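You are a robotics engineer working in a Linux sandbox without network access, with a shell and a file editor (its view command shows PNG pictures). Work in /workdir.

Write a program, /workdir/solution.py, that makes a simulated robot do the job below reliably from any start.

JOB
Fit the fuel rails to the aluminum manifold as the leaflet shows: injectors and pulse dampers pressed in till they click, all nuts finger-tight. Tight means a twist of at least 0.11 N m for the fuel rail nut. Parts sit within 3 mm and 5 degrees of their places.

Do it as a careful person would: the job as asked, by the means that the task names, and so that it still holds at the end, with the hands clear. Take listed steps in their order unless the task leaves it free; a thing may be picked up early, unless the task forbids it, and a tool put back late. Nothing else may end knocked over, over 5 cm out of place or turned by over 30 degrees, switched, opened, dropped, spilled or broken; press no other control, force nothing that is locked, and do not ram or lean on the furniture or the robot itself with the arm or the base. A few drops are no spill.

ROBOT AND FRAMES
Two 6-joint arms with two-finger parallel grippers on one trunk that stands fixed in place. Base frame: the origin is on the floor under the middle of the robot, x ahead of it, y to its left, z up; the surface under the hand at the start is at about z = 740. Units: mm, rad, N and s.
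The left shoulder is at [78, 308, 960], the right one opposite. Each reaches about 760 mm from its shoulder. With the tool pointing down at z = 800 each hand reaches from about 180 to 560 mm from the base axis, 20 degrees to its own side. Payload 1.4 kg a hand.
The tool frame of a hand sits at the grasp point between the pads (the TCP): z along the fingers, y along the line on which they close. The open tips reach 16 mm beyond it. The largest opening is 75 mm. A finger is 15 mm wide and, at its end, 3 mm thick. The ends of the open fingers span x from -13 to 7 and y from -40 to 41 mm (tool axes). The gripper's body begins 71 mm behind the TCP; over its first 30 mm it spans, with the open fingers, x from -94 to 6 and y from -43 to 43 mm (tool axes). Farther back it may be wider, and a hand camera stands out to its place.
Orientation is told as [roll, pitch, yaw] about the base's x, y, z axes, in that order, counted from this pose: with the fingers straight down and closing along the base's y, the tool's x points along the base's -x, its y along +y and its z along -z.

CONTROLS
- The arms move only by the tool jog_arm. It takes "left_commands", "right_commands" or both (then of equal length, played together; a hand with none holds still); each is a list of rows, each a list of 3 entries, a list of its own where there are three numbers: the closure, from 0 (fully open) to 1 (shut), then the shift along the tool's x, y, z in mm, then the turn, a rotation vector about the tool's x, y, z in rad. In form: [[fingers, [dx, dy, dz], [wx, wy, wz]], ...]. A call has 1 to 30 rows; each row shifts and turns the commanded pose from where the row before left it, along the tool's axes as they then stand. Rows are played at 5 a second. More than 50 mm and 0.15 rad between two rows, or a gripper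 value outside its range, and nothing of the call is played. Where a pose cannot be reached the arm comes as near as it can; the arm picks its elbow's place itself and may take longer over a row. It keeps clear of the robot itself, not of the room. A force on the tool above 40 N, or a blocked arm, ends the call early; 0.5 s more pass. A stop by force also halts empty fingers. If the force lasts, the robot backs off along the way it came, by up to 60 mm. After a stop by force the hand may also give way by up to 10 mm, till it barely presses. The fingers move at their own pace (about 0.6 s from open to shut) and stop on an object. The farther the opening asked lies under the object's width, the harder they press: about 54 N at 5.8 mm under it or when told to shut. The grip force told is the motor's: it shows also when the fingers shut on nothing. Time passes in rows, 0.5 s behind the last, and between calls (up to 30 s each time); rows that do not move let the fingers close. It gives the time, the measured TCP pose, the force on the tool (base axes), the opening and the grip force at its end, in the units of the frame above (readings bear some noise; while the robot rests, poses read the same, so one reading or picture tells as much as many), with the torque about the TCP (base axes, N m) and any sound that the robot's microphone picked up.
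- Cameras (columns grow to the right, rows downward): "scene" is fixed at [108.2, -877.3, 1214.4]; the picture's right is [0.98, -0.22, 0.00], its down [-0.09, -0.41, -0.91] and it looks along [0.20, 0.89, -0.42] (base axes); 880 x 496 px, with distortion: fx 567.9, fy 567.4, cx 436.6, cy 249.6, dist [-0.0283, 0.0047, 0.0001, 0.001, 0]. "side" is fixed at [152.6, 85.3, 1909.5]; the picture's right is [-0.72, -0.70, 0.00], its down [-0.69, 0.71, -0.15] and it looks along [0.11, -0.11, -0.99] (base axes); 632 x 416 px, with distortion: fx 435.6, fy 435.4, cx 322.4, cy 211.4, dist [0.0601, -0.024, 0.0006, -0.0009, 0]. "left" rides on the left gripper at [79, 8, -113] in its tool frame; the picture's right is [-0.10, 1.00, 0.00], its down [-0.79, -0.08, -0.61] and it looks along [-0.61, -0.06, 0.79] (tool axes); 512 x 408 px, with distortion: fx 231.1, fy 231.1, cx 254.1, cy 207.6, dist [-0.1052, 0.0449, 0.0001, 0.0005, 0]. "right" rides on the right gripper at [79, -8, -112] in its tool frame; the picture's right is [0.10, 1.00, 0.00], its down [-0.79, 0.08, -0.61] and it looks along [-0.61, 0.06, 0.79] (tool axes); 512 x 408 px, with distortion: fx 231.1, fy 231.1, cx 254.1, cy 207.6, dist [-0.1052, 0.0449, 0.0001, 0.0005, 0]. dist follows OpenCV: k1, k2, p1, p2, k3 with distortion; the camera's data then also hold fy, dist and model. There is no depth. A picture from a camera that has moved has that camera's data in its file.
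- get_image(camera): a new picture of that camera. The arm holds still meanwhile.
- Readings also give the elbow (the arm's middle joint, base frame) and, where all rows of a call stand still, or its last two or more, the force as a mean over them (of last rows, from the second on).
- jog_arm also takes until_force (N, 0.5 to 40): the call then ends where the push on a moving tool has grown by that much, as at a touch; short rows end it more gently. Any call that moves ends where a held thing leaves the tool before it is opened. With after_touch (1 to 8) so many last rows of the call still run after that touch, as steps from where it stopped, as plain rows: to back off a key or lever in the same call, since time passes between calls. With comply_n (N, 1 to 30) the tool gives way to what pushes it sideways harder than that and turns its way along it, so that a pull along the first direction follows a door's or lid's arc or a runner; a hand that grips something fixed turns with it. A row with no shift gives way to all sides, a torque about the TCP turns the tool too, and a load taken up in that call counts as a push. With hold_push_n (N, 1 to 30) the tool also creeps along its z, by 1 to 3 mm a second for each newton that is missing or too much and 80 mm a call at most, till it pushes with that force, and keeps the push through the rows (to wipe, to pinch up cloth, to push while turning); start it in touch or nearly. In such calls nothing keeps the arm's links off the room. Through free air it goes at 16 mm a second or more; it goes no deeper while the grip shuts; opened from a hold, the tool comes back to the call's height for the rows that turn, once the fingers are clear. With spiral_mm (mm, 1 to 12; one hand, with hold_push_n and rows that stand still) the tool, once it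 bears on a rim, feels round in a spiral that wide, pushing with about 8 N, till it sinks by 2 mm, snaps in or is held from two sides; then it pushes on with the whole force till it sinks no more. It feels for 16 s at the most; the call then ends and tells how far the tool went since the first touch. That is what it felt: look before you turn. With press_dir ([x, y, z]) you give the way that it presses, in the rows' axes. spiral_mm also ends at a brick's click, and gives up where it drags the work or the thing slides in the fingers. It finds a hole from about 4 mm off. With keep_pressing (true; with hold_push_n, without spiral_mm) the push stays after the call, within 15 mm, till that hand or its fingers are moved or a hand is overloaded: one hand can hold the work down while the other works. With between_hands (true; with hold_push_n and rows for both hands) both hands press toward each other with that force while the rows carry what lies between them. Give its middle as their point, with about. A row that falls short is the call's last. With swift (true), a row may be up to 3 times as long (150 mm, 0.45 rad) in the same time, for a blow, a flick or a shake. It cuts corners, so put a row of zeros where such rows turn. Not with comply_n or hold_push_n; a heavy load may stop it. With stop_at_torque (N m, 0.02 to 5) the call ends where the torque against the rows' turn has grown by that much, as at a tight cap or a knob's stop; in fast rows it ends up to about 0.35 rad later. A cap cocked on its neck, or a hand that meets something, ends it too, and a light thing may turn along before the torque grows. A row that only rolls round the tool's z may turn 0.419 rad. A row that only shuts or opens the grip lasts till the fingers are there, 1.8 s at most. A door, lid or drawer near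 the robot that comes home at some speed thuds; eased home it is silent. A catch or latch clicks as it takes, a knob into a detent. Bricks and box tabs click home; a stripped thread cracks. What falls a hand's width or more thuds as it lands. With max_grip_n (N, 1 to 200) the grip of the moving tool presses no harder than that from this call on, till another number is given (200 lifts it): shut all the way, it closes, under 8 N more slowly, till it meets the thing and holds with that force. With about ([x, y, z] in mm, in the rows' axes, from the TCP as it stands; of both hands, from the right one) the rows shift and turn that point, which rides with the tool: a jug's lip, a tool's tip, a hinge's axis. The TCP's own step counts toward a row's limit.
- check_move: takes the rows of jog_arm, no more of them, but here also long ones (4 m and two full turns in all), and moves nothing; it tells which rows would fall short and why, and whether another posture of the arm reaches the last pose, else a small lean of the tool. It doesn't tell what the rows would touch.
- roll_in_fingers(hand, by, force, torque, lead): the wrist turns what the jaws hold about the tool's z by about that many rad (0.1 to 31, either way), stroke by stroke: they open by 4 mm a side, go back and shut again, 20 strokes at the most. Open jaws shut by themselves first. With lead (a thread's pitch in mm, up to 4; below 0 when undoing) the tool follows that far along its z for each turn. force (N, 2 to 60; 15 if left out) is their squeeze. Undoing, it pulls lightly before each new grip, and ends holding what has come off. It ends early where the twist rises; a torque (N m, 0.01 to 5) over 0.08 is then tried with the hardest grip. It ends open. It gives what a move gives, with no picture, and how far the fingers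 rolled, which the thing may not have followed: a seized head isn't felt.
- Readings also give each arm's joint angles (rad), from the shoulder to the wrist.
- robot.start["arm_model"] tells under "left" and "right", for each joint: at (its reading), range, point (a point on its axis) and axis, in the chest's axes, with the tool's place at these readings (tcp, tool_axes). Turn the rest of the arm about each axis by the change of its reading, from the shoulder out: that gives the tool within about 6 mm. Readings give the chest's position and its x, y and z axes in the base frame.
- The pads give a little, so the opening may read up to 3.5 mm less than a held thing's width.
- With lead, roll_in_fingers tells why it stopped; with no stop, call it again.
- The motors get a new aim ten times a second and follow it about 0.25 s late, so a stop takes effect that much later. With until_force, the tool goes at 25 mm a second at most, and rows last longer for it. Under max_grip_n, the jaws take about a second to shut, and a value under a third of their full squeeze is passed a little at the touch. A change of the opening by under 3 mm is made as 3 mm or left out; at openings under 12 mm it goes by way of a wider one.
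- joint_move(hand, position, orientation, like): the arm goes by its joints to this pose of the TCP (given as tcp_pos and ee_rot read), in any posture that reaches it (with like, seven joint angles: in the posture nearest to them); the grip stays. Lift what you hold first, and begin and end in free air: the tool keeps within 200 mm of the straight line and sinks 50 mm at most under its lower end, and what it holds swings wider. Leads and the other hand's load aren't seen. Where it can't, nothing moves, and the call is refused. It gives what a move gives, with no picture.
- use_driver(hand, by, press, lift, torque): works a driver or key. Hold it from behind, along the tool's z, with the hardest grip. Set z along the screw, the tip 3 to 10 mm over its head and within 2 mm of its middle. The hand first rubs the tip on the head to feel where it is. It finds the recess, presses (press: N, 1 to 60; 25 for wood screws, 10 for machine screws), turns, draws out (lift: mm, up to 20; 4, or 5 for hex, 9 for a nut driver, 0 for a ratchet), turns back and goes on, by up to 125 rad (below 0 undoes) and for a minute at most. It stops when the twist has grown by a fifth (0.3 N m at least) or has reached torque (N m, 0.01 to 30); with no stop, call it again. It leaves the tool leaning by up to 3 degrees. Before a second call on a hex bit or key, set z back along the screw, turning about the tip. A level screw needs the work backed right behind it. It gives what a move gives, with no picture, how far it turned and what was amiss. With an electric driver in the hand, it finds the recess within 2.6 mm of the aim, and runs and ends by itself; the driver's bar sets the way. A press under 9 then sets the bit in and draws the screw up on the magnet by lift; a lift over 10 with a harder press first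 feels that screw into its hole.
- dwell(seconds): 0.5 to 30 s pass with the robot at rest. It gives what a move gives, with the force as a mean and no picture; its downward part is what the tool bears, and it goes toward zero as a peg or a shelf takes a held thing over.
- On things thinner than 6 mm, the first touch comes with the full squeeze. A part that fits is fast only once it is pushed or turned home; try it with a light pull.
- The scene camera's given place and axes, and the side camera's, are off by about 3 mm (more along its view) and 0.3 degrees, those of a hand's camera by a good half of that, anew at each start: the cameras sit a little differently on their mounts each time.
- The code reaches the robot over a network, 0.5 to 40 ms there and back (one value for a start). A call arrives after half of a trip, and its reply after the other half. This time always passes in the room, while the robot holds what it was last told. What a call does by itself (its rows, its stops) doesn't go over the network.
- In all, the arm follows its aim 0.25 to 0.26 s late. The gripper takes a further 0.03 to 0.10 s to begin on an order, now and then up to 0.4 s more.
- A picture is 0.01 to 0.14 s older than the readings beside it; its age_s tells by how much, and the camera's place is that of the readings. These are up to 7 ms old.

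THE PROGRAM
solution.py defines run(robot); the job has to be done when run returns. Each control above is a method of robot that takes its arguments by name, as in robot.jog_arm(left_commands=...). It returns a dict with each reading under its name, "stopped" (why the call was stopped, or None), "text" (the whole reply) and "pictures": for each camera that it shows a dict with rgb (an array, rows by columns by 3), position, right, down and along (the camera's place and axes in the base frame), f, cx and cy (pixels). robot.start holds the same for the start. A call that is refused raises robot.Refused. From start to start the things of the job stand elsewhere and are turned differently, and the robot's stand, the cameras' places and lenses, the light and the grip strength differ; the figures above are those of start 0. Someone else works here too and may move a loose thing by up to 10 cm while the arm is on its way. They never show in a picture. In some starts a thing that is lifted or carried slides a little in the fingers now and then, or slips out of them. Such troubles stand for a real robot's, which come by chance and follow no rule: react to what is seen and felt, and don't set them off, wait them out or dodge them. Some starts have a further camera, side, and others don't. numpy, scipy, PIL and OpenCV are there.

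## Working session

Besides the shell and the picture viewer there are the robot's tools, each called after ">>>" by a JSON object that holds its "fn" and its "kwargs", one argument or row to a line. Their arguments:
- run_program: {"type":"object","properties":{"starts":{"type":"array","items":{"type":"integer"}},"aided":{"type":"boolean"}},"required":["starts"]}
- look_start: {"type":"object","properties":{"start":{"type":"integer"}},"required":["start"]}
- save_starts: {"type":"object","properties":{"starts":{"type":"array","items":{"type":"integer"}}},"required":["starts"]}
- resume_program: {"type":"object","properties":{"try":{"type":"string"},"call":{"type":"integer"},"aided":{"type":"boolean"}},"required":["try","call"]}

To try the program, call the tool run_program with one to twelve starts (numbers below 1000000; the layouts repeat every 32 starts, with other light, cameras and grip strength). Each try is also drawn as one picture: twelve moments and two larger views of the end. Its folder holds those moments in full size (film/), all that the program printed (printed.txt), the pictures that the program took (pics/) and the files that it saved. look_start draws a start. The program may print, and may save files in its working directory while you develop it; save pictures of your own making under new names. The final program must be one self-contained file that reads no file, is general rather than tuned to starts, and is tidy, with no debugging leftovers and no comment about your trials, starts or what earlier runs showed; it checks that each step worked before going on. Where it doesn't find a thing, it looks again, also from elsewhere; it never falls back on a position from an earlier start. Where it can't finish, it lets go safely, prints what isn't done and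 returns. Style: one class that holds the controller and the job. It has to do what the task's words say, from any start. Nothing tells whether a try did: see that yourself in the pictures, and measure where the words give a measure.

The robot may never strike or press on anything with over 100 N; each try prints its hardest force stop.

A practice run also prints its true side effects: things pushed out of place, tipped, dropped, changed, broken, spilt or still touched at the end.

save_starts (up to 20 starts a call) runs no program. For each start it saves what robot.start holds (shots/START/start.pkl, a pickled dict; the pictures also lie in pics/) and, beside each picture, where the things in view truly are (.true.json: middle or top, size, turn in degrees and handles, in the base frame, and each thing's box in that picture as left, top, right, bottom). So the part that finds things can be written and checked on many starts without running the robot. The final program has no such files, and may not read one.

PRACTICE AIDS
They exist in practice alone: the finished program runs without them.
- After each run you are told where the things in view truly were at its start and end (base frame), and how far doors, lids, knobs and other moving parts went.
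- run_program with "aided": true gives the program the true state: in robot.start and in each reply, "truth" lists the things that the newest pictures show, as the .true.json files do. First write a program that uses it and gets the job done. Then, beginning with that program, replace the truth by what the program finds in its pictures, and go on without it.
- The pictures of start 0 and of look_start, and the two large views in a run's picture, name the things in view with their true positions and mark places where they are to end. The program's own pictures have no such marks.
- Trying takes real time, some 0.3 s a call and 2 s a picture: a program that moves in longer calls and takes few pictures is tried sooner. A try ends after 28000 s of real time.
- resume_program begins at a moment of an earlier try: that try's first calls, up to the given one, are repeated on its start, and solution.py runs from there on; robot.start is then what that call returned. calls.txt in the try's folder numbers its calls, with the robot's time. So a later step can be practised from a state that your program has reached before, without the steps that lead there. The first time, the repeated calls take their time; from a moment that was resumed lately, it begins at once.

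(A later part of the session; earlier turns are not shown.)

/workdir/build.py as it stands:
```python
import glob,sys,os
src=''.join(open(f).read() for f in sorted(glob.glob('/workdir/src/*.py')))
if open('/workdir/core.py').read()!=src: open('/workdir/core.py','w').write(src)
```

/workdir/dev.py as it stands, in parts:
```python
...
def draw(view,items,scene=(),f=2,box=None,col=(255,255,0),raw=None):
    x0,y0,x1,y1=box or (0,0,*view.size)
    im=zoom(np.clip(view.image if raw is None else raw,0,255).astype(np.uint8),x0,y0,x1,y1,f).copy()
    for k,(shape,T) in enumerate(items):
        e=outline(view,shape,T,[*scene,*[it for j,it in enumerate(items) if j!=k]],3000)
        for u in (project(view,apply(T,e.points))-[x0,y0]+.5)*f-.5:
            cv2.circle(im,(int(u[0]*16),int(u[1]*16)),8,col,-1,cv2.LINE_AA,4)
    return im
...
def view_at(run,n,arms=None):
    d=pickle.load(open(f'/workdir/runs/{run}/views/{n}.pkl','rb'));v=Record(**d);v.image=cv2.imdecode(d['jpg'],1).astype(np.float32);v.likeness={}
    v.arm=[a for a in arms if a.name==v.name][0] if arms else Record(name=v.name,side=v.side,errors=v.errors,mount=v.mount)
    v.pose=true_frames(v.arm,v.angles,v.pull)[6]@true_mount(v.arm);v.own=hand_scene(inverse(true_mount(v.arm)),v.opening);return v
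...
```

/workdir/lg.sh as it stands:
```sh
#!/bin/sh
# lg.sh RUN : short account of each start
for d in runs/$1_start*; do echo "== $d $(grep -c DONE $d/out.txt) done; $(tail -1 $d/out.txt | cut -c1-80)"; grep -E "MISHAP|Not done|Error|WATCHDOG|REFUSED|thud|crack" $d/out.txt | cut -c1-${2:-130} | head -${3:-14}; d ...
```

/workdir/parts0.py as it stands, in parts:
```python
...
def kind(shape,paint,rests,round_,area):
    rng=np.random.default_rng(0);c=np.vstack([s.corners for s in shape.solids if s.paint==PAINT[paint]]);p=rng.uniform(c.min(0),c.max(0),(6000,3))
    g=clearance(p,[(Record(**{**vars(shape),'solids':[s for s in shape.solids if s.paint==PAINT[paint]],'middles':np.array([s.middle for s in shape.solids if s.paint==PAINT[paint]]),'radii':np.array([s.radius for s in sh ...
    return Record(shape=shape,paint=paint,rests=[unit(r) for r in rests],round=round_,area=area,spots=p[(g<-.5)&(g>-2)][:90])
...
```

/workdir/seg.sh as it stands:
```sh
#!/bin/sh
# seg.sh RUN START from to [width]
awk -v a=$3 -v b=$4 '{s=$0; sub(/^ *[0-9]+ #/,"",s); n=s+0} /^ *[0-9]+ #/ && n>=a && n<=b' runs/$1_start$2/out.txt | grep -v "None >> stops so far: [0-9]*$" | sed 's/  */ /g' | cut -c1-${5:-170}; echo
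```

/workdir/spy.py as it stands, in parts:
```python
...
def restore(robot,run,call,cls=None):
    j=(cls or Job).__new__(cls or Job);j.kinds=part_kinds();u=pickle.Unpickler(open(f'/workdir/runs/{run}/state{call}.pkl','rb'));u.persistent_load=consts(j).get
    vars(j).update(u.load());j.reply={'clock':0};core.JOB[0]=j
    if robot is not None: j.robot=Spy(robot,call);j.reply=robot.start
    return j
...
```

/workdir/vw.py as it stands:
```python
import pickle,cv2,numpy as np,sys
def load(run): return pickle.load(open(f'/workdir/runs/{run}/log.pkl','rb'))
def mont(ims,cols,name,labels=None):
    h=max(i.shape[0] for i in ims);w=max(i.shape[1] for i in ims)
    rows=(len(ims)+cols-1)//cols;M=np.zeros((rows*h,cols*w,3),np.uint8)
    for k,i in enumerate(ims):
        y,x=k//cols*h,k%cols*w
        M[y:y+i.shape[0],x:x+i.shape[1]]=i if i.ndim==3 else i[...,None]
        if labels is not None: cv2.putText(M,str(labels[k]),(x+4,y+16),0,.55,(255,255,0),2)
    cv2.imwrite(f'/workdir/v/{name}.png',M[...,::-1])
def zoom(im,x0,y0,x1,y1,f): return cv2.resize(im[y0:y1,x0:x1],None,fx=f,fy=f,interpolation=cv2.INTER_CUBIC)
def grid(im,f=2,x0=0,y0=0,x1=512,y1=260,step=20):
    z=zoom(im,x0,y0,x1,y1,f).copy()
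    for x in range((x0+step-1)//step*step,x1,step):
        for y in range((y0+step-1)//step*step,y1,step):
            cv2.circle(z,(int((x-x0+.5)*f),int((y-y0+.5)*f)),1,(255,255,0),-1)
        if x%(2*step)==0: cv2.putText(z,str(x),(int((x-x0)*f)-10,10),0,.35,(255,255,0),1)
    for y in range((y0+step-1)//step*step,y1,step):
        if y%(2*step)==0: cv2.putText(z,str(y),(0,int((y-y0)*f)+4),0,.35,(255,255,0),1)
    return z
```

```bash
cd /workdir; cat src/c_vision.py; cat mm.py m.py t17.py pk.py; ls runs | tail -5; ls runs/*035* | head -30; nproc; free -g
```

```text
# ---------------------------------------------------------------------------
# Seeing: bodies are fitted to pictures by their painted outlines
# ---------------------------------------------------------------------------

TINTS = np.log(np.array(list(PAINTS.values())) + 10.0)
GREY = np.full((3, 3), 1 / 3)
TINT_METRIC = GREY / 0.55 ** 2 + (np.eye(3) - GREY) / 0.13 ** 2


def view_of(picture):
    """A picture with its camera; the pose's axes are right, down and along."""
    u, _, v = np.linalg.svd(np.array([picture["right"], picture["down"], picture["along"]], float).T)
    return Record(image=cv2.GaussianBlur(picture["rgb"].astype(np.float32), (0, 0), 0.6),
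                  pose=pose(u @ v, picture["position"]), dist=np.array(picture.get("dist", np.zeros(5)), float),
                  focal=np.array([picture["f"], picture.get("fy", picture["f"])]),
                  centre=np.array([picture["cx"], picture["cy"]]), size=np.array(picture["rgb"].shape[1::-1]),
                  own=[], likeness={}, wood=TINTS[PAINT["wood"]])


def project(view, points):
    """Pixels of points; those behind or far beside the camera land far outside the picture."""
    local = apply(inverse(view.pose), points)
    x, y = np.moveaxis(local[..., :2] / np.maximum(local[..., 2:], 1e-3), -1, 0)
    r = np.minimum(x * x + y * y, 3.0)
    k1, k2, p1, p2, k3 = view.dist
    gain = 1 + r * (k1 + r * (k2 + r * k3))
    xy = np.where(r < 3.0, x * y, 0)
    warped = np.stack([x * gain + 2 * p1 * xy + p2 * (r + 2 * np.minimum(x * x, 3)),
                       y * gain + 2 * p2 * xy + p1 * (r + 2 * np.minimum(y * y, 3))], -1)
    return np.clip(warped * view.focal + view.centre, -2e4, 2e4)


def rays_of(view, pixels):
    K = np.array([[view.focal[0], 0, view.centre[0]], [0, view.focal[1], view.centre[1]], [0, 0, 1]])
    flat = cv2.undistortPointsIter(np.asarray(pixels, float).reshape(-1, 1, 2), K, view.dist, None, None,
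                                   (cv2.TERM_CRITERIA_COUNT, 12, 0)).reshape(-1, 2)
    return unit(np.c_[flat, np.ones(len(flat))] @ view.pose[:3, :3].T)


def on_level(view, pixels, height):
    """Where the pixels' rays cross a level plane."""
    rays = rays_of(view, pixels)
    return view.pose[:3, 3] + rays * (height - view.pose[2, 3]) / np.minimum(rays[:, 2:], -1e-3)


def inside(view, pixels, border=2.0):
    return ((pixels > border) & (pixels < view.size - 1 - border)).all(-1)


def sample(image, pixels):
    pixels = pixels.astype(np.float32)
    return cv2.remap(image, pixels[..., 0], pixels[..., 1], cv2.INTER_LINEAR, borderMode=cv2.BORDER_REPLICATE)


def in_sight(view):
    """What rides with the camera, as part of a scene."""
    return [(shape, view.pose @ T) for shape, T in view.own]


def shown(view, points, scene):
    """Which of these points the view shows, with nothing of the scene before them."""
    rays = points - view.pose[:3, 3]
    depth = cast(view.pose[:3, 3], unit(rays), [*scene, *in_sight(view)])[0]
    return inside(view, project(view, points)) & (depth > np.linalg.norm(rays, axis=1) - 1)


def well_placed(cameras, points):
    """For any array of poses of a hand's camera, which points lie near it, well below it and beside its fingers."""
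    local = apply_all(np.linalg.inv(cameras), points)
    x, y = np.moveaxis(local[..., :2] / np.maximum(local[..., 2:], 1e-3), -1, 0)
    distance = np.linalg.norm(local, axis=-1)
    steep = cameras[..., None, 2, 3] - points[:, 2] > 0.62 * distance
    return (np.abs(x) < 1.0) & (y > -0.78) & (y < np.clip(np.abs(x) - 0.5, -0.12, 0.4)) & (distance < 380) & steep


def outline(view, shape, T, scene=(), most=700):
    """The visible points of a body where its paint meets another, with the colour step expected there."""
    eye = view.pose[:3, 3]
    facing = np.einsum("nkj,nj->nk", shape.normals, apply(inverse(T), eye) - shape.points) > 0
    rows = np.flatnonzero(facing[:, 0] != facing[:, 1])
    rows = rows[inside(view, project(view, apply(T, shape.points[rows])))]
    rows = rows[np.linspace(0, len(rows) - 1, min(len(rows), 3 * most)).astype(int)]
    points = apply(T, shape.points[rows])
    distance = np.linalg.norm(points - eye, axis=1)
    across = np.cross(shape.tangents[rows] @ T[:3, :3].T, unit(points - eye))
    front = distance - 6 / np.maximum(np.linalg.norm(across, axis=1), 0.3)
    outward = unit(across)
    outward *= np.sign((outward * (shape.normals[rows].sum(1) @ T[:3, :3].T)).sum(1))[:, None]
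    step = outward * (0.9 * distance / view.focal[0])[:, None]
    depth, paint, owner, _ = cast(eye, unit(np.vstack([points - step, points + step]) - eye),
                                  [(shape, T), *scene, *in_sight(view)])
    n = len(rows)
    pixels = project(view, points)
    span = np.linalg.norm(project(view, points + 0.1 * shape.tangents[rows] @ T[:3, :3].T) - pixels, axis=1) * 10
    keep = ((owner[:n] == 0) & (paint[:n] == shape.paints[rows]) & (depth[:n] > front)
            & (depth[n:] > front) & (np.abs(TINTS[paint[n:]] - TINTS[paint[:n]]).max(1) > 0.25))
    keep = np.flatnonzero(keep)
    keep = keep[np.linspace(0, len(keep) - 1, min(len(keep), most)).astype(int)]
    expected = TINTS[paint[n:][keep]] - TINTS[paint[:n][keep]]
    filters = expected @ TINT_METRIC
    filters /= (filters * expected).sum(1, keepdims=True)
    return Record(rows=rows[keep], points=shape.points[rows[keep]], outward=outward[keep] @ T[:3, :3],
                  filters=filters, weights=np.minimum(shape.lengths[rows] * span / 2.5, 1.0)[keep])


def find_edges(view, edge, T, reach):
    """For each outline point the nearest strong colour step across it: its offset in pixels and its strength."""
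    points = apply(T, edge.points)
    pixels = project(view, points)
    normal = unit(project(view, points + 0.1 * edge.outward @ T[:3, :3].T) - pixels)
    pitch = 0.5 if reach <= 6 else 1.0
    along = np.arange(-reach - 1.5, reach + 1.51, pitch)
    profile = sample(view.image, pixels[:, None] + normal[:, None] * along[:, None]) + 10
    level = (profile / profile.mean(1, keepdims=True) * edge.filters[:, None]).sum(2)
    width = int(2 / pitch)
    rise = level[:, width:] - level[:, :-width]
    offsets = (along[width:] + along[:-width]) / 2
    left, mid, right = rise[:, :-2], rise[:, 1:-1], rise[:, 2:]
    merit = np.where((mid >= left) & (mid > right), np.minimum(mid, 0.7), 0)
    merit = merit * np.exp(-0.5 * (offsets[1:-1] / (0.75 * reach)) ** 2)
    rows, best = np.arange(len(merit)), merit.argmax(1)
    a, b, c = left[rows, best], mid[rows, best], right[rows, best]
    offset = offsets[1:-1][best] + pitch * np.clip((c - a) / np.maximum(2 * (2 * b - a - c), 1e-6), -0.5, 0.5)
    strength = np.clip((b - 0.1) / 0.25, 0, 1) * (merit[rows, best] > 0)
    return Record(normal=normal, target=pixels + normal * offset[:, None], offset=offset, strength=strength)


def slopes(view, points, normal, centre):
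    """How far the points move along their normals, in pixels, as the body is nudged about centre."""
    pixels = project(view, points)
    by_shift = np.stack([((project(view, points + 0.05 * e) - pixels) * normal).sum(1) for e in (X, Y, Z)], 1) * 20
    return np.c_[by_shift, np.cross(points - centre, by_shift)]


def stiffness(sigma_shift, sigma_turn, axes=np.eye(3)):
    """The information matrix of a pose known to these spreads along and about the given axes."""
    A = np.kron(np.eye(2), axes)
    return A @ np.diag(1 / np.r_[np.ones(3) * sigma_shift, np.ones(3) * sigma_turn] ** 2) @ A.T


def pivoted(prior, lever):
    """The same knowledge of a pose, given about a point that lies at lever from the pose's origin."""
    carry = np.block([[np.eye(3), np.cross(lever, np.eye(3))], [np.zeros((3, 3)), np.eye(3)]])
    return carry.T @ prior @ carry


def fit(views, shape, T, prior, scene=(), reaches=(8, 5, 3, 2), mean=None, most=500):
    """Moves a body from T till its outline lies on the pictures' edges; prior ties it to mean.

    The score is the share of the visible outline that is found within about a pixel.
    """
    mean = T if mean is None else mean
    seen = np.zeros((6, 6))
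    for reach in reaches:
        edges = [(view, outline(view, shape, T, scene, most)) for view in views]
        edges = [(view, edge, find_edges(view, edge, T, reach)) for view, edge in edges if len(edge.points) > 3]
        if not edges:
            return Record(pose=T, score=0.0, count=0.0, seen=seen, scores=[])
        for scale in (reach / 2, reach / 3, reach / 4):
            seen, pull, shares = np.zeros((6, 6)), np.zeros(6), []
            for view, edge, found in edges:
                points = apply(T, edge.points)
                miss = ((found.target - project(view, points)) * found.normal).sum(1)
                J = slopes(view, points, found.normal, T[:3, 3])
                weight = edge.weights * found.strength / (1 + (miss / scale) ** 2) ** 2 / (2 * scale) ** 2
                seen += J.T @ (J * weight[:, None])
                pull += J.T @ (weight * miss)
                shares.append((edge.weights @ (found.strength * np.exp(-0.5 * (miss / 0.9) ** 2)), edge.weights.sum()))
            T = nudged(T, np.linalg.solve(seen + prior, pull - prior @ difference(T, mean)))
    matched, count = np.sum(shares, axis=0)
    return Record(pose=T, score=matched / count, count=count, seen=seen, scores=[m / c for m, c in shares])

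import sys,glob,os
from dev import *
# mm.py RUN start:call[:k] ... -> v/a.png montage of fits
ims=[];L=[];cols=5;size=300
for a in sys.argv[2:]:
    if '=' in a: exec(a);continue
    s,n,*k=a.split(':')
    for p in sorted(glob.glob(f'runs/{sys.argv[1]}_start{s}/fits/{n}_*{k[0] if k else ""}*')):
        im=cv2.imread(p)[...,::-1];f=size/im.shape[0];ims.append(cv2.resize(im,None,fx=f,fy=f,interpolation=cv2.INTER_AREA));L.append(s+':'+p.split('/')[-1][:-4])
mont(ims,min(cols,len(ims)),'a',L)
import sys,glob
from dev import *
# m.py run n1 n2 ... : views ; f<n> : fits ; p<n>: pics
r=sys.argv[1];ims=[];L=[]
box=(130,40,390,280);f=2;cols=3
for a in sys.argv[2:]:
    if '=' in a: exec(a);continue
    if a[0]=='f':
        for p in sorted(glob.glob(f'runs/{r}/fits/{a[1:]}_*')): ims.append(cv2.imread(p)[...,::-1]);L.append(p.split('/')[-1][:-4])
    else: ims.append(zoom(u8(view_at(r,int(a))),*box,f));L.append(a)
if os.path.exists('v/a.png'): os.remove('v/a.png')
mont(ims,min(cols,len(ims)),'a',L)
from spy import *
# t17.py RUN start:call ... close-ups of the fingers' region
ims=[];L=[];R=34;f=4;cols=4
for a in sys.argv[2:]:
    if '=' in a: exec(a);continue
    s,n=a.split(':');v=view_at(f'{sys.argv[1]}_start{s}',int(n));c=project(v,apply(v.pose@inverse(usual_mount(v.side if hasattr(v,'side') else 1)),(0,0,14)))
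    ims.append(zoom(u8(v),int(c[0]-R),int(c[1]-R),int(c[0]+R),int(c[1]+R),f));L.append(a)
mont(ims,cols,'a',L)
import sys,re,glob,numpy as np
np.set_printoptions(precision=1,suppress=True)
for f in sorted(glob.glob(f'runs/{sys.argv[1]}_start*/out.txt')):
    out=[];last=None
    for l in open(f):
        if ' peck ' in l: last=l
        m=re.search(r' IN (\w+) (\d+) \[(.*)\]',l)
        if m:
            v=np.array(m[3].split(),float);sz=last.split()[4]
            out.append(f'{m[1][0]}{m[2]}'+(f'({sz[1:]} {v[0]:.1f},{v[1]:.1f},{v[2]:.1f})' if m[1][0] in sys.argv[2] else ''))
        if "doesn't go into" in l: out.append(f'X{last.split()[3]}({last.split()[4][1:]})')
    print(f.split('start')[1].split('/')[0],' '.join(out))
035_start27
035_start31
035_start4
035_start5
035_start9
runs/035_start0:
calls.txt
film
film.png
fits
out.txt
pics
printed.txt
solution.py
state104.pkl
state272.pkl
state323.pkl
state349.pkl
views

runs/035_start10:
calls.txt
film
film.png
fits
out.txt
pics
printed.txt
solution.py
state280.pkl
state330.pkl
state354.pkl
state641.pkl
state661.pkl
state92.pkl
2
               total        used        free      shared  buff/cache   available
Mem:               3           0           3           0           0           3
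Swap:              0           0           0
```

```bash
cd /workdir; sh lg.sh 035 120 30 | grep -v "None >>" | cut -c1-120 | head -190
```

```text
== runs/035_start0 7 done; WATCHDOG
 564 #301 MISHAP fetch the part isn't where it was
 896 #469 MISHAP deliver the part doesn't go into its place
1109 #577 MISHAP deliver the part doesn't go into its place
1315 #679 MISHAP deliver the part doesn't go into its place
1575 #811 MISHAP deliver the part doesn't go into its place
1968 #984 MISHAP tighten the fingers didn't meet the nut as they should
2064 #1035 MISHAP tighten out of reach
WATCHDOG
== runs/035_start10 9 done; 1422 #662 END 1965 s real 93 s cpu
 582 #285 MISHAP fetch the part isn't where it was
 752 #381 MISHAP tighten the fingers didn't meet the nut as they should
 761 #388 MISHAP tighten the fingers didn't meet the nut as they should
1111 #528 MISHAP tighten the fingers didn't meet the nut as they should
1346 #620 MISHAP tighten stopped in row 18 (left hand): the held thing left the tool; the commanded pose is now the meas
== runs/035_start12 9 done; 1463 #724 END 2191 s real 100 s cpu
1012 #512 MISHAP tighten stopped in row 5 (right hand): the held thing left the tool; the commanded pose is now the meas
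1039 #527 MISHAP tighten the fingers didn't meet the nut as they should
1125 #577 MISHAP tighten the fingers didn't meet the nut as they should
1143 #586 MISHAP tighten the fingers didn't meet the nut as they should
== runs/035_start14 6 done; WATCHDOG
 329 #161 MISHAP fetch the fingers don't get round the part
 346 #169 MISHAP fetch the part isn't where it was
 500 #245 MISHAP fetch the fingers don't get round the part
 513 #255 MISHAP fetch the fingers don't get round the part
 523 #263 MISHAP fetch the fingers don't get round the part
 525 #265 MISHAP fetch the part can't be picked up
 567 #285 MISHAP fetch the part isn't where it was
 617 #311 MISHAP fetch the fingers don't get round the part
 628 #320 MISHAP fetch the fingers don't get round the part
 638 #328 MISHAP fetch the fingers don't get round the part
 648 #336 MISHAP fetch the fingers don't get round the part
 650 #338 MISHAP fetch the part can't be picked up
 696 #364 jog_arm stopped in row 5 (left hand): the held thing left the tool; the commanded pose is now the measured one
 700 #365 MISHAP deliver the part has left the fingers
 997 #536 MISHAP tighten out of reach
1014 #547 MISHAP tighten out of reach
1091 #591 MISHAP tighten the fingers didn't meet the nut as they should
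1120 #606 MISHAP tighten the fingers didn't meet the nut as they should
WATCHDOG
== runs/035_start19 9 done; 1390 #667 END 2001 s real 82 s cpu
 656 #347 MISHAP fetch the part isn't where it was
 726 #383 MISHAP tighten the fingers didn't meet the nut as they should
 736 #390 MISHAP tighten the fingers didn't meet the nut as they should
1033 #501 MISHAP fetch the part isn't where it was
== runs/035_start2 9 done; 1420 #718 END 2051 s real 74 s cpu
 708 #380 MISHAP deliver the part doesn't go into its place
 771 #416 MISHAP fetch the part isn't where it was
== runs/035_start22 9 done; 1998 #1029 END 2733 s real 89 s cpu
 722 #376 MISHAP fetch stopped in row 1 (right hand): the force on the tool passed its limit at 40 N (the readings are f
 807 #418 MISHAP tighten the fingers didn't meet the nut as they should
1059 #525 MISHAP fetch the fingers didn't meet the part as they should
1083 #533 MISHAP fetch the part isn't where it was
1114 #549 MISHAP fetch no part is within reach
1142 #561 MISHAP fetch no part is within reach
1156 #571 REFUSED joint_move it found no way there; nothing moved
1157 #572 MISHAP fetch out of reach
1381 #713 MISHAP deliver the part doesn't go into its place
1565 #829 MISHAP deliver the part doesn't go into its place
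1626 #865 MISHAP tighten the fingers didn't meet the nut as they should
1679 #891 MISHAP tighten the fingers didn't meet the nut as they should
1685 #893 MISHAP back_off stopped in row 1 (left hand): the force on the tool passed its limit at 50 N (the readings are
== runs/035_start27 9 done; 2135 #1064 END 3038 s real 76 s cpu
 232 #101 MISHAP fetch the part isn't where it was
 653 #332 MISHAP fetch the part isn't where it was
 716 #364 MISHAP fetch stopped in row 2 (right hand): the force on the tool passed its limit at 40 N (the readings are f
 765 #390 MISHAP deliver out of reach
 829 #412 MISHAP tighten out of reach
 842 #419 MISHAP tighten the fingers didn't meet the nut as they should
 850 #425 MISHAP tighten the fingers didn't meet the nut as they should
1314 #650 MISHAP deliver the part doesn't go into its place
1484 #748 MISHAP deliver out of reach
1841 #905 MISHAP tighten stopped in row 6 (left hand): the held thing left the tool; the commanded pose is now the measu
1864 #918 MISHAP tighten stopped in row 4 (left hand): the held thing left the tool; the commanded pose is now the measu
1885 #930 MISHAP tighten stopped in row 6 (left hand): the held thing left the tool; the commanded pose is now the measu
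2083 #1039 MISHAP deliver the part doesn't go into its place
== runs/035_start31 2 done; WATCHDOG
 446 #231 MISHAP fetch the part isn't where it was
 544 #282 MISHAP fetch the part isn't where it was
 618 #323 MISHAP fetch the part isn't where it was
 790 #405 MISHAP fetch no part is within reach
 922 #468 MISHAP fetch no part is within reach
1047 #530 MISHAP fetch no part is within reach
1177 #589 MISHAP fetch no part is within reach
1296 #649 MISHAP fetch no part is within reach
1415 #705 MISHAP fetch no part is within reach
1546 #766 MISHAP fetch no part is within reach
1672 #826 MISHAP fetch no part is within reach
1789 #883 MISHAP fetch no part is within reach
1915 #943 MISHAP fetch no part is within reach
2040 #1005 MISHAP fetch no part is within reach
2162 #1062 MISHAP fetch no part is within reach
2294 #1126 MISHAP fetch no part is within reach
2426 #1192 MISHAP fetch no part is within reach
WATCHDOG
== runs/035_start4 9 done; 1929 #968 END 2769 s real 81 s cpu
 463 #237 MISHAP fetch the part isn't where it was
 724 #385 MISHAP deliver stopped in row 6 (left hand): the arm was blocked; the commanded pose is now the measured one
 729 #388 MISHAP deliver the place for the part isn't where it was
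 754 #403 MISHAP deliver out of reach
 762 #406 MISHAP tighten the place for the part has moved
 763 #407 MISHAP back_off out of reach
 996 #515 MISHAP tighten the fingers didn't meet the nut as they should
1385 #719 MISHAP deliver the part doesn't go into its place
1533 #792 MISHAP deliver out of reach
1619 #826 MISHAP tighten the fingers didn't meet the nut as they should
== runs/035_start5 9 done; 1667 #818 END 2293 s real 99 s cpu
 321 #163 MISHAP deliver the part has left the fingers
 512 #269 MISHAP deliver the part has left the fingers
 835 #457 jog_arm stopped in row 5 (left hand): the held thing left the tool; the commanded pose is now the measured one
 838 #458 MISHAP deliver the part has left the fingers
 843 #462 MISHAP tighten the nut isn't in its place
 892 #489 MISHAP deliver out of reach
== runs/035_start9 9 done; 2186 #1080 END 2858 s real 74 s cpu
 278 #130 MISHAP fetch the part isn't where it was
 293 #135 MISHAP fetch the part isn't where it was
 690 #343 MISHAP fetch the part isn't where it was
 953 #484 MISHAP tighten out of reach
1004 #509 MISHAP tighten the fingers didn't meet the nut as they should
1025 #519 MISHAP tighten stopped in row 2 (left hand): the held thing left the tool; the commanded pose is now the measu
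1045 #530 MISHAP tighten the fingers didn't meet the nut as they should
1046 #531 MISHAP back_off out of reach
1148 #584 MISHAP tighten the fingers didn't meet the nut as they should
1232 #629 MISHAP tighten stopped in row 1 (right hand): the held thing left the tool; the commanded pose is now the meas
1234 #630 MISHAP back_off out of reach
1263 #644 MISHAP tighten the fingers didn't meet the nut as they should
1332 #683 MISHAP tighten the fingers didn't meet the nut as they should
1607 #825 MISHAP tighten the fingers didn't meet the nut as they should
2076 #1026 MISHAP fetch the part isn't where it was
```

```bash
cd /workdir; sh seg.sh 035 14 140 170 190; sh seg.sh 035 14 236 265 190; sh seg.sh 035 14 300 366 190
```

```text
 300 #142 settle 3 [ 2.53 -1.31 2.05]
 305 #145 settle 2 [-5.75 0.71 -4.68]
 306 #146 shut 28.8 28.9 18 [-7.23 -1.12 1.34]
 306 #146 yaw 4.0
 307 #147 yaw 0.1
 307 #147 yaw 0.1
 308 #148 press 8.0 -2.3 [-1.79 -1.84 -2.86 -0.09 0.32 -0.34] [ 1.6 -1.2 8.1]
 310 #149 press 16.0 -6.0 [-3.58 -3.67 -6.55 -0.09 0.55 -0.64] [-1. 0.4 16.5]
 310 #150 jog_arm stopped in row 4 (left hand): the arm was blocked; the commanded pose is now the measured one >> heard: snap / stops so far: 1 / stopped in row 4 (left hand): the arm was b
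 315 #153 DONE injector
 315 #153 PLAN injector [16.78 16.8 ] l@[444 301] t91 l6 w29.8 | l@[269 103] t91 l6 w29.8 | l@[269 103] t91 l46 w29.8 | l@rack[477 365] t0 l45 w29.8 | l@rack[477 365] t0 l40 w28.9 | l@seat[6
 322 #155 confirm injector 0.67 0.68 [-0.73 -0.08 -0.3 ]
 325 #158 settle 3 [ 2.17 -0.06 2.46]
 329 #161 settle 2 [ -1.5 0.81 -14.84]
 329 #161 blocked [ -1.37 1.05 -14.84]
 329 #161 MISHAP fetch the fingers don't get round the part
 334 #165 PLAN injector [16.8 22.72] l@[370 247] t92 l6 w29.8 | l@[299 28] t91 l6 w29.8 | l@[299 28] t91 l51 w29.8 | l@rack[477 365] t0 l40 w29.8 | l@rack[477 365] t0 l40 w28.9 | l@seat[616 
 343 #167 confirm injector 0.0 0.0 [0. 0. 0.]
 346 #169 gone injector [370.17 247.01 750.01]
 346 #169 MISHAP fetch the part isn't where it was
 346 #169 PLAN injector [22.71 16.77] l@[349 177] t91 l6 w29.8 | l@[299 28] t91 l6 w29.8 | l@[299 28] t91 l51 w29.8 | l@rack[477 365] t0 l40 w29.8 | l@rack[477 365] t0 l40 w28.9 | l@seat[616

 488 #238 DONE injector
 488 #238 PLAN injector [22.69] l@[444 301] t91 l6 w29.8 | l@[299 28] t91 l6 w29.8 | l@[299 28] t91 l51 w29.8 | l@rack[477 365] t0 l40 w29.8 | l@rack[477 365] t0 l40 w28.9 | l@seat[616 193] 
 495 #240 confirm injector 0.66 0.67 [-0.35 0.65 -0.46]
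 497 #242 settle 2 [ 0.67 -0.85 -0.94]
 500 #245 settle 2 [ -0.72 1.28 -14.68]
 500 #245 blocked [ -0.81 0.44 -14.73]
 500 #245 MISHAP fetch the fingers don't get round the part
 503 #247 PLAN injector [28.76] l@[444 301] t91 l6 w29.8 | l@[299 28] t91 l6 w29.8 | l@[299 28] t91 l51 w29.8 | l@rack[477 365] t0 l40 w29.8 | l@rack[477 365] t0 l40 w28.9 | l@seat[616 193] 
 506 #249 confirm injector 0.64 0.65 [ 0.2 -0.63 -0.5 ]
 509 #252 settle 3 [-2.25 -0.87 -0.71]
 513 #255 settle 2 [ -1.02 1.47 -15.29]
 513 #255 blocked [ -1.14 0.39 -15.35]
 513 #255 MISHAP fetch the fingers don't get round the part
 515 #257 PLAN injector [34.87] l@[444 301] t91 l6 w29.8 | l@[299 28] t91 l6 w29.8 | l@[299 28] t91 l51 w29.8 | l@rack[477 365] t0 l40 w29.8 | l@rack[477 365] t0 l40 w28.9 | l@seat[616 193] 
 518 #259 confirm injector 0.67 0.68 [ 0.27 0.66 -0.07]
 519 #260 settle 1 [-0.5 0.02 -2.28]
 523 #263 settle 2 [ -1.81 2.27 -15.22]
 523 #263 blocked [ -2.09 -0.22 -15.35]
 523 #263 MISHAP fetch the fingers don't get round the part
 525 #265 PLAN injector [40.88] l@[444 301] t91 l6 w29.8 | l@[299 28] t91 l6 w29.8 | l@[299 28] t91 l51 w29.8 | l@rack[477 365] t0 l40 w29.8 | l@rack[477 365] t0 l40 w28.9 | l@seat[616 193] 
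 525 #265 MISHAP fetch the part can't be picked up
 525 #265 PLAN injector [25.96 21.35] l@[538 523] t91 l24 w29.6 | l@[296 167] t91 l24 w29.6 | l@[296 167] t91 l35 w29.8 | l@rack[535 365] t0 l57 w29.8 | l@rack[535 365] t0 l40 w28.9 | l@seat

 597 #300 sweep left 21 19 20
 605 #303 PLAN injector [16.7] l@[444 300] t91 l6 w29.8 | l@[299 28] t91 l6 w29.8 | l@[299 28] t91 l51 w29.8 | l@rack[477 365] t0 l40 w29.8 | l@rack[477 365] t0 l40 w28.9 | l@seat[616 193] t
 610 #305 confirm injector 0.67 0.67 [-1.09 0.58 -0.35]
 614 #308 settle 3 [-0.65 -1.49 -1.17]
 617 #311 settle 2 [ -1.28 1.14 -14.04]
 617 #311 blocked [ -1.3 0.72 -14.07]
 617 #311 MISHAP fetch the fingers don't get round the part
 620 #313 PLAN injector [22.76] l@[443 300] t91 l6 w29.8 | l@[299 28] t91 l6 w29.8 | l@[299 28] t91 l51 w29.8 | l@rack[477 365] t0 l40 w29.8 | l@rack[477 365] t0 l40 w28.9 | l@seat[616 193] 
 622 #315 confirm injector 0.66 0.67 [ 0.58 0.41 -0.39]
 624 #317 settle 2 [ 0.09 0.19 -0.17]
 628 #320 settle 2 [ -3.65 2.59 -14.81]
 628 #320 blocked [ -3.93 -0.06 -14.96]
 628 #320 MISHAP fetch the fingers don't get round the part
 630 #322 PLAN injector [28.84] l@[444 301] t91 l6 w29.8 | l@[299 28] t91 l6 w29.8 | l@[299 28] t91 l51 w29.8 | l@rack[477 365] t0 l40 w29.8 | l@rack[477 365] t0 l40 w28.9 | l@seat[616 193] 
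 633 #324 confirm injector 0.66 0.67 [ 0.36 -0.16 -0.25]
 634 #325 settle 1 [-1.27 -0.47 -1.26]
 638 #328 settle 2 [ -2.51 1.9 -14.99]
 638 #328 blocked [ -2.66 0.37 -15.08]
 638 #328 MISHAP fetch the fingers don't get round the part
 640 #330 PLAN injector [34.9] l@[444 301] t91 l6 w29.8 | l@[299 28] t91 l6 w29.8 | l@[299 28] t91 l51 w29.8 | l@rack[477 365] t0 l40 w29.8 | l@rack[477 365] t0 l40 w28.9 | l@seat[616 193] t
 643 #332 confirm injector 0.65 0.66 [-0.07 -0.15 -0.11]
 644 #333 settle 1 [-0.83 0.31 -3.34]
 648 #336 settle 2 [ -4.06 2.14 -14.66]
 648 #336 blocked [ -4.23 0.44 -14.76]
 648 #336 MISHAP fetch the fingers don't get round the part
 650 #338 PLAN injector [40.92] l@[444 301] t91 l6 w29.8 | l@[299 28] t91 l6 w29.8 | l@[299 28] t91 l51 w29.8 | l@rack[477 365] t0 l40 w29.8 | l@rack[477 365] t0 l40 w28.9 | l@seat[616 193] 
 650 #338 MISHAP fetch the part can't be picked up
 650 #338 PLAN injector [26.25] l@[692 279] t91 l39 w18.6 | l@[311 92] t91 l39 w18.6 | l@[311 92] t91 l35 w29.8 | l@rack[535 365] t0 l57 w29.8 | l@rack[535 365] t0 l40 w28.9 | l@seat[616 193
 659 #340 confirm injector 0.33 0.38 [ 0.11 -1.52 0.65]
 663 #343 settle 3 [ 0.02 0.91 -0.22]
 668 #346 settle 2 [-3.15 0.92 -1.59]
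 669 #347 shut 17.4 18.6 6 [-1.82 3.12 0.47]
 671 #349 grasp 7 0.46 93 [-0.11 -0. -0.36] [ 0.67 -0.71 -1.73]
 671 #349 PLAN 13.0 l@[311 92] t91 l39 w17.4 | l@[311 92] t91 l35 w29.8 | l@rack[535 365] t0 l57 w29.8 | l@rack[535 365] t0 l40 w28.9 | l@seat[616 193] t0 l40 w28.9
 677 #351 grasp 7 0.29 93 [-0.07 0.04 0.01] [-1.2 0.03 1.5 ]
 679 #352 down [ 0.69 -1.25 0.53 -0.48 -0.23 0.22] [1.4 1.5 5.4]
 682 #354 PLAN injector [10.79] l@[311 92] t91 l35 w29.8 | l@rack[535 365] t0 l57 w29.8 | l@rack[535 365] t0 l40 w28.9 | l@seat[616 193] t0 l40 w28.9
 690 #357 confirm injector 0.5 0.51 [-0.5 -0.87 -0.01]
 692 #358 settle 1 [-1.39 0.18 -0.23]
 694 #360 settle 1 [-0.11 -0.1 0.12]
 696 #361 shut 29.0 29.8 12 [0.04 0.05 0.17]
 696 #363 grasp 7 0.5 148 [ 0.08 -0.1 -0.43] [ 0.41 -0.45 0.08]
 696 #363 PLAN 6.4 l@rack[535 365] t0 l57 w29.0 | l@rack[535 365] t0 l40 w28.9 | l@seat[616 193] t0 l40 w28.9
 696 #364 jog_arm stopped in row 5 (left hand): the held thing left the tool; the commanded pose is now the measured one >> heard: thud, thud / stops so far: 1 / stopped in row 5 (left hand)
 700 #365 MISHAP deliver the part has left the fingers
```

```bash
cd /workdir; sh seg.sh 035 5 150 175 200; sh seg.sh 035 5 258 275 200;  sh seg.sh 035 5 440 465 200; grep -A24 PARTS runs/035_start14/out.txt | head -24
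```

```text
 296 #150 jog_arm None >> heard: snap
 298 #150 press 24.0 -7.9 [ -5.21 -0.3 -10.06 0.31 1.27 -0.26] [ 0.7 0.7 22.6]
 302 #153 DONE injector
 302 #153 PLAN injector [16.74 16.65 16.89] l@[325 444] t91 l6 w29.8 | l@[412 534] t91 l6 w29.8 | l@[412 534] t91 l51 w29.8 | l@rack[373 422] t0 l40 w29.8 | l@rack[373 422] t0 l40 w28.9 | l@seat[512 9
 312 #155 confirm injector 0.63 0.63 [ 0.58 -1.03 0.22]
 313 #156 settle 1 [-0.65 -0.94 -2.03]
 316 #158 settle 1 [ 0.61 -0.13 0.25]
 317 #159 shut 29.2 29.8 12 [0.4 0.51 0.19]
 318 #161 grasp 0 0.59 122 [-0.56 -0.05 0.25] [-1.13 0.64 -0.15]
 318 #161 PLAN 12.5 l@[412 534] t91 l5 w29.2 | l@[412 534] t91 l51 w29.8 | l@rack[373 422] t0 l40 w29.8 | l@rack[373 422] t0 l40 w28.9 | l@seat[512 99] t0 l40 w28.9
 318 #162 jog_arm stopped in row 5 (left hand): the held thing left the tool; the commanded pose is now the measured one >> stopped in row 5 (left hand): the held thing left the tool; the commanded po
 321 #163 MISHAP deliver the part has left the fingers
 323 #165 sweep left 13 13 13
 323 #165 PLAN injector [16.74 16.89] l@[231 517] t91 l6 w29.8 | l@[277 534] t91 l6 w29.8 | l@[277 534] t91 l41 w29.8 | l@rack[373 422] t0 l50 w29.8 | l@rack[373 422] t0 l40 w28.9 | l@seat[512 99] t0 
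 332 #167 confirm injector 0.71 0.71 [0.12 0.43 0.19]
 335 #170 settle 3 [3.07 2.23 2.67]
 338 #172 settle 1 [ 0.46 -0.03 0.2 ]
 339 #173 shut 29.1 29.8 12 [ 0.44 -0.15 0.2 ]
 340 #175 grasp 0 0.68 163 [-0.35 0.21 0.13] [ 0.84 -0.09 0.24]
 340 #175 PLAN 12.5 l@[277 534] t91 l5 w29.1 | l@[277 534] t91 l41 w29.8 | l@rack[373 422] t0 l50 w29.8 | l@rack[373 422] t0 l40 w28.9 | l@seat[512 99] t0 l40 w28.9

 499 #258 confirm injector 0.48 0.5 [-1.94 -1.18 0.26]
 502 #261 settle 3 [ 0.7 3.15 -0.66]
 506 #264 settle 2 [-0.66 -0.19 -0.53]
 508 #265 shut 29.1 29.8 12 [-0.79 0.35 -0.07]
 509 #267 grasp 7 0.49 93 [ 0.62 -0.25 0.38] [-1.99 1.13 1.69]
 509 #267 PLAN 6.2 l@rack[373 422] t0 l51 w29.1 | l@rack[373 422] t0 l24 w16.4 | l@seat[512 189] t0 l24 w16.4
 509 #268 jog_arm stopped in row 6 (left hand): the held thing left the tool; the commanded pose is now the measured one >> stopped in row 6 (left hand): the held thing left the tool; the commanded po
 512 #269 MISHAP deliver the part has left the fingers
 514 #271 sweep left 13 12 13
 514 #271 PLAN injector [10.64] l@[340 539] t92 l42 w29.8 | l@rack[373 422] t0 l50 w29.8 | l@rack[373 422] t0 l24 w16.4 | l@seat[512 189] t0 l24 w16.4
 520 #273 confirm injector 0.48 0.5 [-1.6 0.59 0.34]

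 803 #441 settle 3 [-0.12 -0.77 -0.13]
 805 #442 peck 3 -0.28 [-2.99 1.19 0. ] [-1.78 1.21 -0.9 ] [-0.1 0.5 3.6]
 811 #445 pull 16.660748216639718
 820 #449 settle 3 [ 0.06 -0.77 -0.71]
 821 #450 peck 4 -0.28 [-0.59 1.09 0. ] [-0.02 0.12 0.38] [1.2 0.1 1.8]
 827 #453 pull 18.470863092605555
 835 #456 settle 2 [0.24 0.67 0.09]
 835 #457 jog_arm stopped in row 5 (left hand): the held thing left the tool; the commanded pose is now the measured one >> heard: thud / stopped in row 5 (left hand): the held thing left the tool; th
 838 #458 MISHAP deliver the part has left the fingers
 840 #460 STROKES left [390. 120. -30.]
 843 #462 anchor 0.81 242 [0.05 0.1 0.5 0.01 0.07 0.11]
 843 #462 seated nut [0.1 0.82 0. ] [-0.04 0.02 -5.74 -0. -0. -0. ]
 843 #462 MISHAP tighten the nut isn't in its place

 197 #97 PARTS 
  nut [ 695. -207.  745.] up 1.0 m 0.54 w 0.50 
  nut [ 613. -311.  746.] up 1.0 m 0.62 w 0.57 
  spacer [ 529. -329.  759.] up 1.0 m 0.60 w 0.52 
  spacer [ 565. -367.  758.] up 1.0 m 0.62 w 0.50 
  damper [ 642. -210.  755.] up -0.0 m 0.53 w 0.41 
  rail [381. -48. 761.] up 1.0 m 0.80 w 0.58 
  nut [ 486. -170.  762.] up 1.0 m 0.59 w 0.44 
  spacer [ 406. -208.  759.] up 1.0 m 0.85 w 0.66 
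  damper [ 410. -363.  754.] up 1.0 m 0.72 w 0.62 
  nut [ 550. -100.  761.] up 1.0 m 0.55 w 0.46 
  spacer [468. -73. 759.] up 1.0 m 0.59 w 0.54 
  injector [707. 250. 749.] up -0.0 m 0.69 w 0.56 
  injector [686. 139. 749.] up -0.0 m 0.61 w 0.46 
  injector [350. 129. 749.] up -0.0 m 0.56 w 0.42 
  injector [569. 514. 749.] up -0.0 m 0.67 w 0.64 
  injector [477. 299. 749.] up -0.0 m 0.65 w 0.55 
  rail [361. 394. 761.] up 1.0 m 0.89 w 0.73 
  injector [370. 215. 748.] up -0.0 m 0.58 w 0.42
 197 #97 CHECKPOINT 97 bearings
 197 #97 PLAN injector [12.51 16.79 16.84] l@[356  97] t91 l26 w29.8 | l@rack[535 427] t0 l66 w29.8 | l@rack[535 427] t0 l45 w29.2 | l@seat[616  13] t0 l45 w29.2
 216 #99    confirm injector 0.63 0.63 [-1.75 -0.73 -0.28]
 217 #100       settle 1 [ 0.43 -1.25  0.66]
 221 #103       settle 2 [-0.23 -1.73 -1.8 ]
```

```bash
cd /workdir; python3 m.py 035_start14 240 249 315 "box=(100,40,420,300)" 2>&1 | tail -2; grep -E "board|rack" runs/035_start14/out.txt | head -3 | cut -c1-150; grep -E "anchor" runs/035_start14/out.txt | head -8 | cut -c1-150
```

```text
 197 #97 board 0.82 0.38 [-14.46 292.81  -0.  ] 0.001
 197 #97 board 0.54 0.21 [ -14.57 -297.59    0.  ] 0.003
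 197 #97 PLAN injector [12.51 16.79 16.84] l@[356  97] t91 l26 w29.8 | l@rack[535 427] t0 l66 w29.8 | l@rack[535 427] t0 l45 w29.2 | l@seat[616  13] t
 233 #109    anchor 0.33 147 [-0.25  0.38  0.84 -0.08  0.04  0.13]
 274 #128    anchor 0.66 275 [-0.36 -0.74  0.84 -0.01  0.1  -0.1 ]
 290 #137    anchor 0.77 492 [-0.16 -1.05  0.23  0.03 -0.1  -0.12]
 296 #139    anchor 0.63 356 [ 0.14  0.53  0.36 -0.05  0.01  0.02]
 415 #195    anchor 0.57 82 [-1.64 -1.45 -0.83  0.    0.02 -0.15]
 444 #212    anchor 0.62 397 [-0.25 -0.78  0.37 -0.05 -0.03 -0.15]
 463 #222    anchor 0.78 679 [-0.07 -0.86  0.37  0.03 -0.17 -0.12]
 471 #225    anchor 0.6 421 [ 0.1   0.93  0.04  0.06 -0.08  0.08]
```

View /workdir/v/a.png

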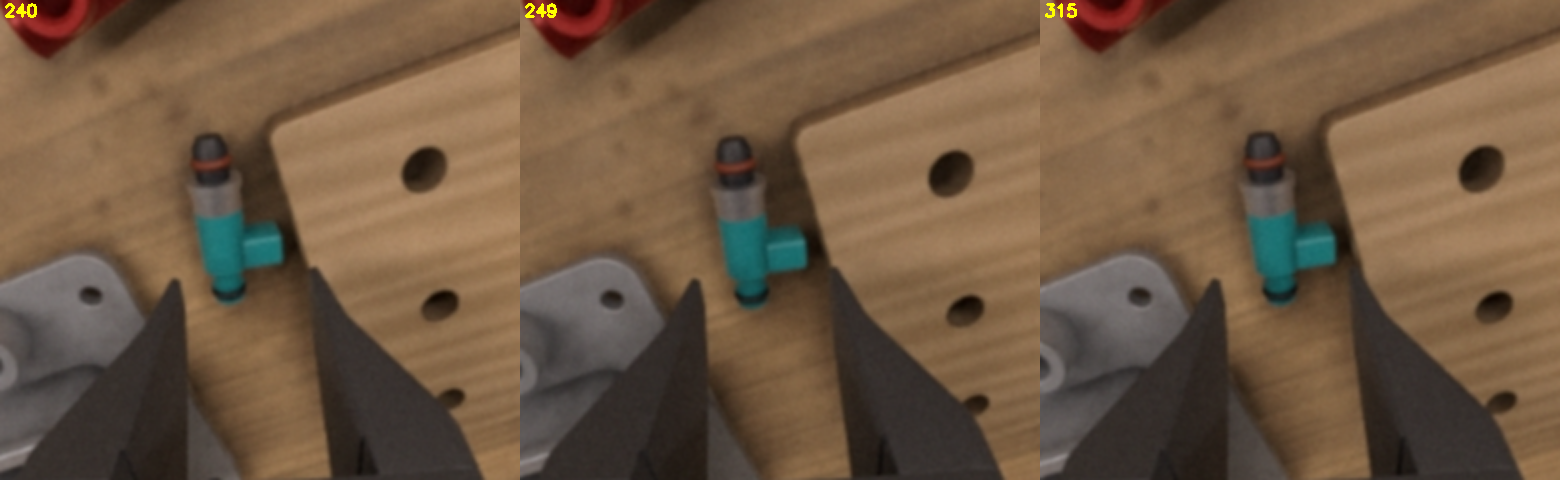

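```bash
cd /workdir; cat dev.py | head -70; cat > t19.py <<'E'
from spy import *
j=restore(None,'035_start14',97)
v=view_at('035_start14',240)
im=draw(v,[(b.shape,T) for b,T in j.boards]+[(p.kind.shape,p.pose) for p in j.parts],f=3,box=(100,40,420,300))
cv2.imwrite('v/a.png',im[...,::-1])
print([T[:2,3] for b,T in j.boards])
E
python3 t19.py
```

```text
import subprocess,pickle,sys,time,os
exec(open('/workdir/build.py').read())
from core import *
from vw import *
np.set_printoptions(precision=2,suppress=True,linewidth=170)
def draw(view,items,scene=(),f=2,box=None,col=(255,255,0),raw=None):
    x0,y0,x1,y1=box or (0,0,*view.size)
    im=zoom(np.clip(view.image if raw is None else raw,0,255).astype(np.uint8),x0,y0,x1,y1,f).copy()
    for k,(shape,T) in enumerate(items):
        e=outline(view,shape,T,[*scene,*[it for j,it in enumerate(items) if j!=k]],3000)
        for u in (project(view,apply(T,e.points))-[x0,y0]+.5)*f-.5:
            cv2.circle(im,(int(u[0]*16),int(u[1]*16)),8,col,-1,cv2.LINE_AA,4)
    return im
def around(view,P,r):
    u=project(view,P);x=int(np.clip(u[0]-r,0,view.size[0]-2*r));y=int(np.clip(u[1]-r,0,view.size[1]-2*r));return (x,y,x+2*r,y+2*r)
def motions(B,alt):
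    DP=np.zeros((len(alt),len(B.points),3))
    for i,s in enumerate(B.solids):
        m=np.flatnonzero(B.owners==i)
        if not len(m): continue
        a,b=s.edges[:,0],s.edges[:,1];t=np.clip(((B.points[m][:,None]-a)*(b-a)).sum(2)/((b-a)**2).sum(1),0,1)
        j=np.linalg.norm(a+t[...,None]*(b-a)-B.points[m][:,None],axis=2).argmin(1);t=t[np.arange(len(m)),j][:,None]
        for k,S in enumerate(alt):
            c=S[i].corners
            if c.shape==s.corners.shape and np.allclose(c,s.corners): continue
            d=lambda p:c[np.linalg.norm(p[:,None]-c,axis=2).argmin(1)]-p
            DP[k,m]=np.clip(((1-t)*d(a[j])+t*d(b[j]))/.05,-3,3)
    return DP
def calibrate(make,P,free,groups,iters=5,reaches=(4,3,2,2,2),sig=2.0,verbose=True):
    """groups: list of Record(views,pose,prior,scene); refines shape parameters and each group's pose."""
    P=dict(P);P00=dict(P)
    for g in groups: g.mean=getattr(g,'mean',g.pose)
    for it in range(iters):
        reach=reaches[min(it,len(reaches)-1)];B=make(P);alt=[make({**P,k:P[k]+.05}).solids for k in free];n=len(free)
        DP=motions(B,alt)
        H=np.eye(n)/sig**2;b=-np.array([P[k]-P00[k] for k in free])/sig**2;sc=[]
        for g in groups:
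            r=fit(g.views,B,g.pose,g.prior,getattr(g,'scene',()),reaches=(reach,reach),mean=g.mean,most=1200);g.pose=r.pose;g.score=r.score;sc.append(r.score)
            A=np.zeros((6+n,6+n));c=np.zeros(6+n);A[:6,:6]=g.prior;c[:6]=-g.prior@difference(g.pose,g.mean)
            for v in g.views:
                e=outline(v,B,g.pose,getattr(g,'scene',()),1200)
                if len(e.rows)<4: continue
                f=find_edges(v,e,g.pose,reach);J=slopes(v,apply(g.pose,e.points),f.normal,g.pose[:3,3]);own=B.owners[e.rows]
                Js=np.einsum('nj,knj->nk',J[:,:3]@g.pose[:3,:3],DP[:,e.rows])
                J=np.c_[J,Js];w=e.weights*f.strength/(1+(f.offset/(reach/3))**2)**2
                A+=J.T@(J*w[:,None]);c+=J.T@(w*f.offset)
            K=A[6:,:6]@np.linalg.inv(A[:6,:6]);H+=A[6:,6:]-K@A[:6,6:];b+=c[6:]-K@c[:6]
        d=np.linalg.solve(H,b)*1.3
        for k,x in zip(free,d): P[k]+=x
        if verbose: print('score',round(np.mean(sc),3),'step',round(np.abs(d).max(),2))
    sd=np.sqrt(np.diag(np.linalg.inv(H)))
    print(' '.join(f'{k}={P[k]:.2f}({s:.2f})' for k,s in zip(free,sd)))
    return P
def views_of(run,f='views.pkl'):
    arms,man,V=pickle.load(open(f'/workdir/runs/{run}/{f}','rb'))
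    for v in V:
        v.image=v.image.astype(np.float32);v.likeness={};v.arm=[a for a in arms if a.name==v.name][0]
        v.pose=true_frames(v.arm,v.angles,v.pull)[6]@true_mount(v.arm);v.own=hand_scene(inverse(true_mount(v.arm)),getattr(v,'opening',75))
    return arms,man,V
def u8(v,g=1): return np.clip(v.image*g,0,255).astype(np.uint8)
def view_at(run,n,arms=None):
    d=pickle.load(open(f'/workdir/runs/{run}/views/{n}.pkl','rb'));v=Record(**d);v.image=cv2.imdecode(d['jpg'],1).astype(np.float32);v.likeness={}
    v.arm=[a for a in arms if a.name==v.name][0] if arms else Record(name=v.name,side=v.side,errors=v.errors,mount=v.mount)
    v.pose=true_frames(v.arm,v.angles,v.pull)[6]@true_mount(v.arm);v.own=hand_scene(inverse(true_mount(v.arm)),v.opening);return v
def numbers(run): return sorted(int(f[:-4]) for f in os.listdir(f'/workdir/runs/{run}/views'))
[array([534.73, 396.04]), array([ 535.96, -194.36])]
```

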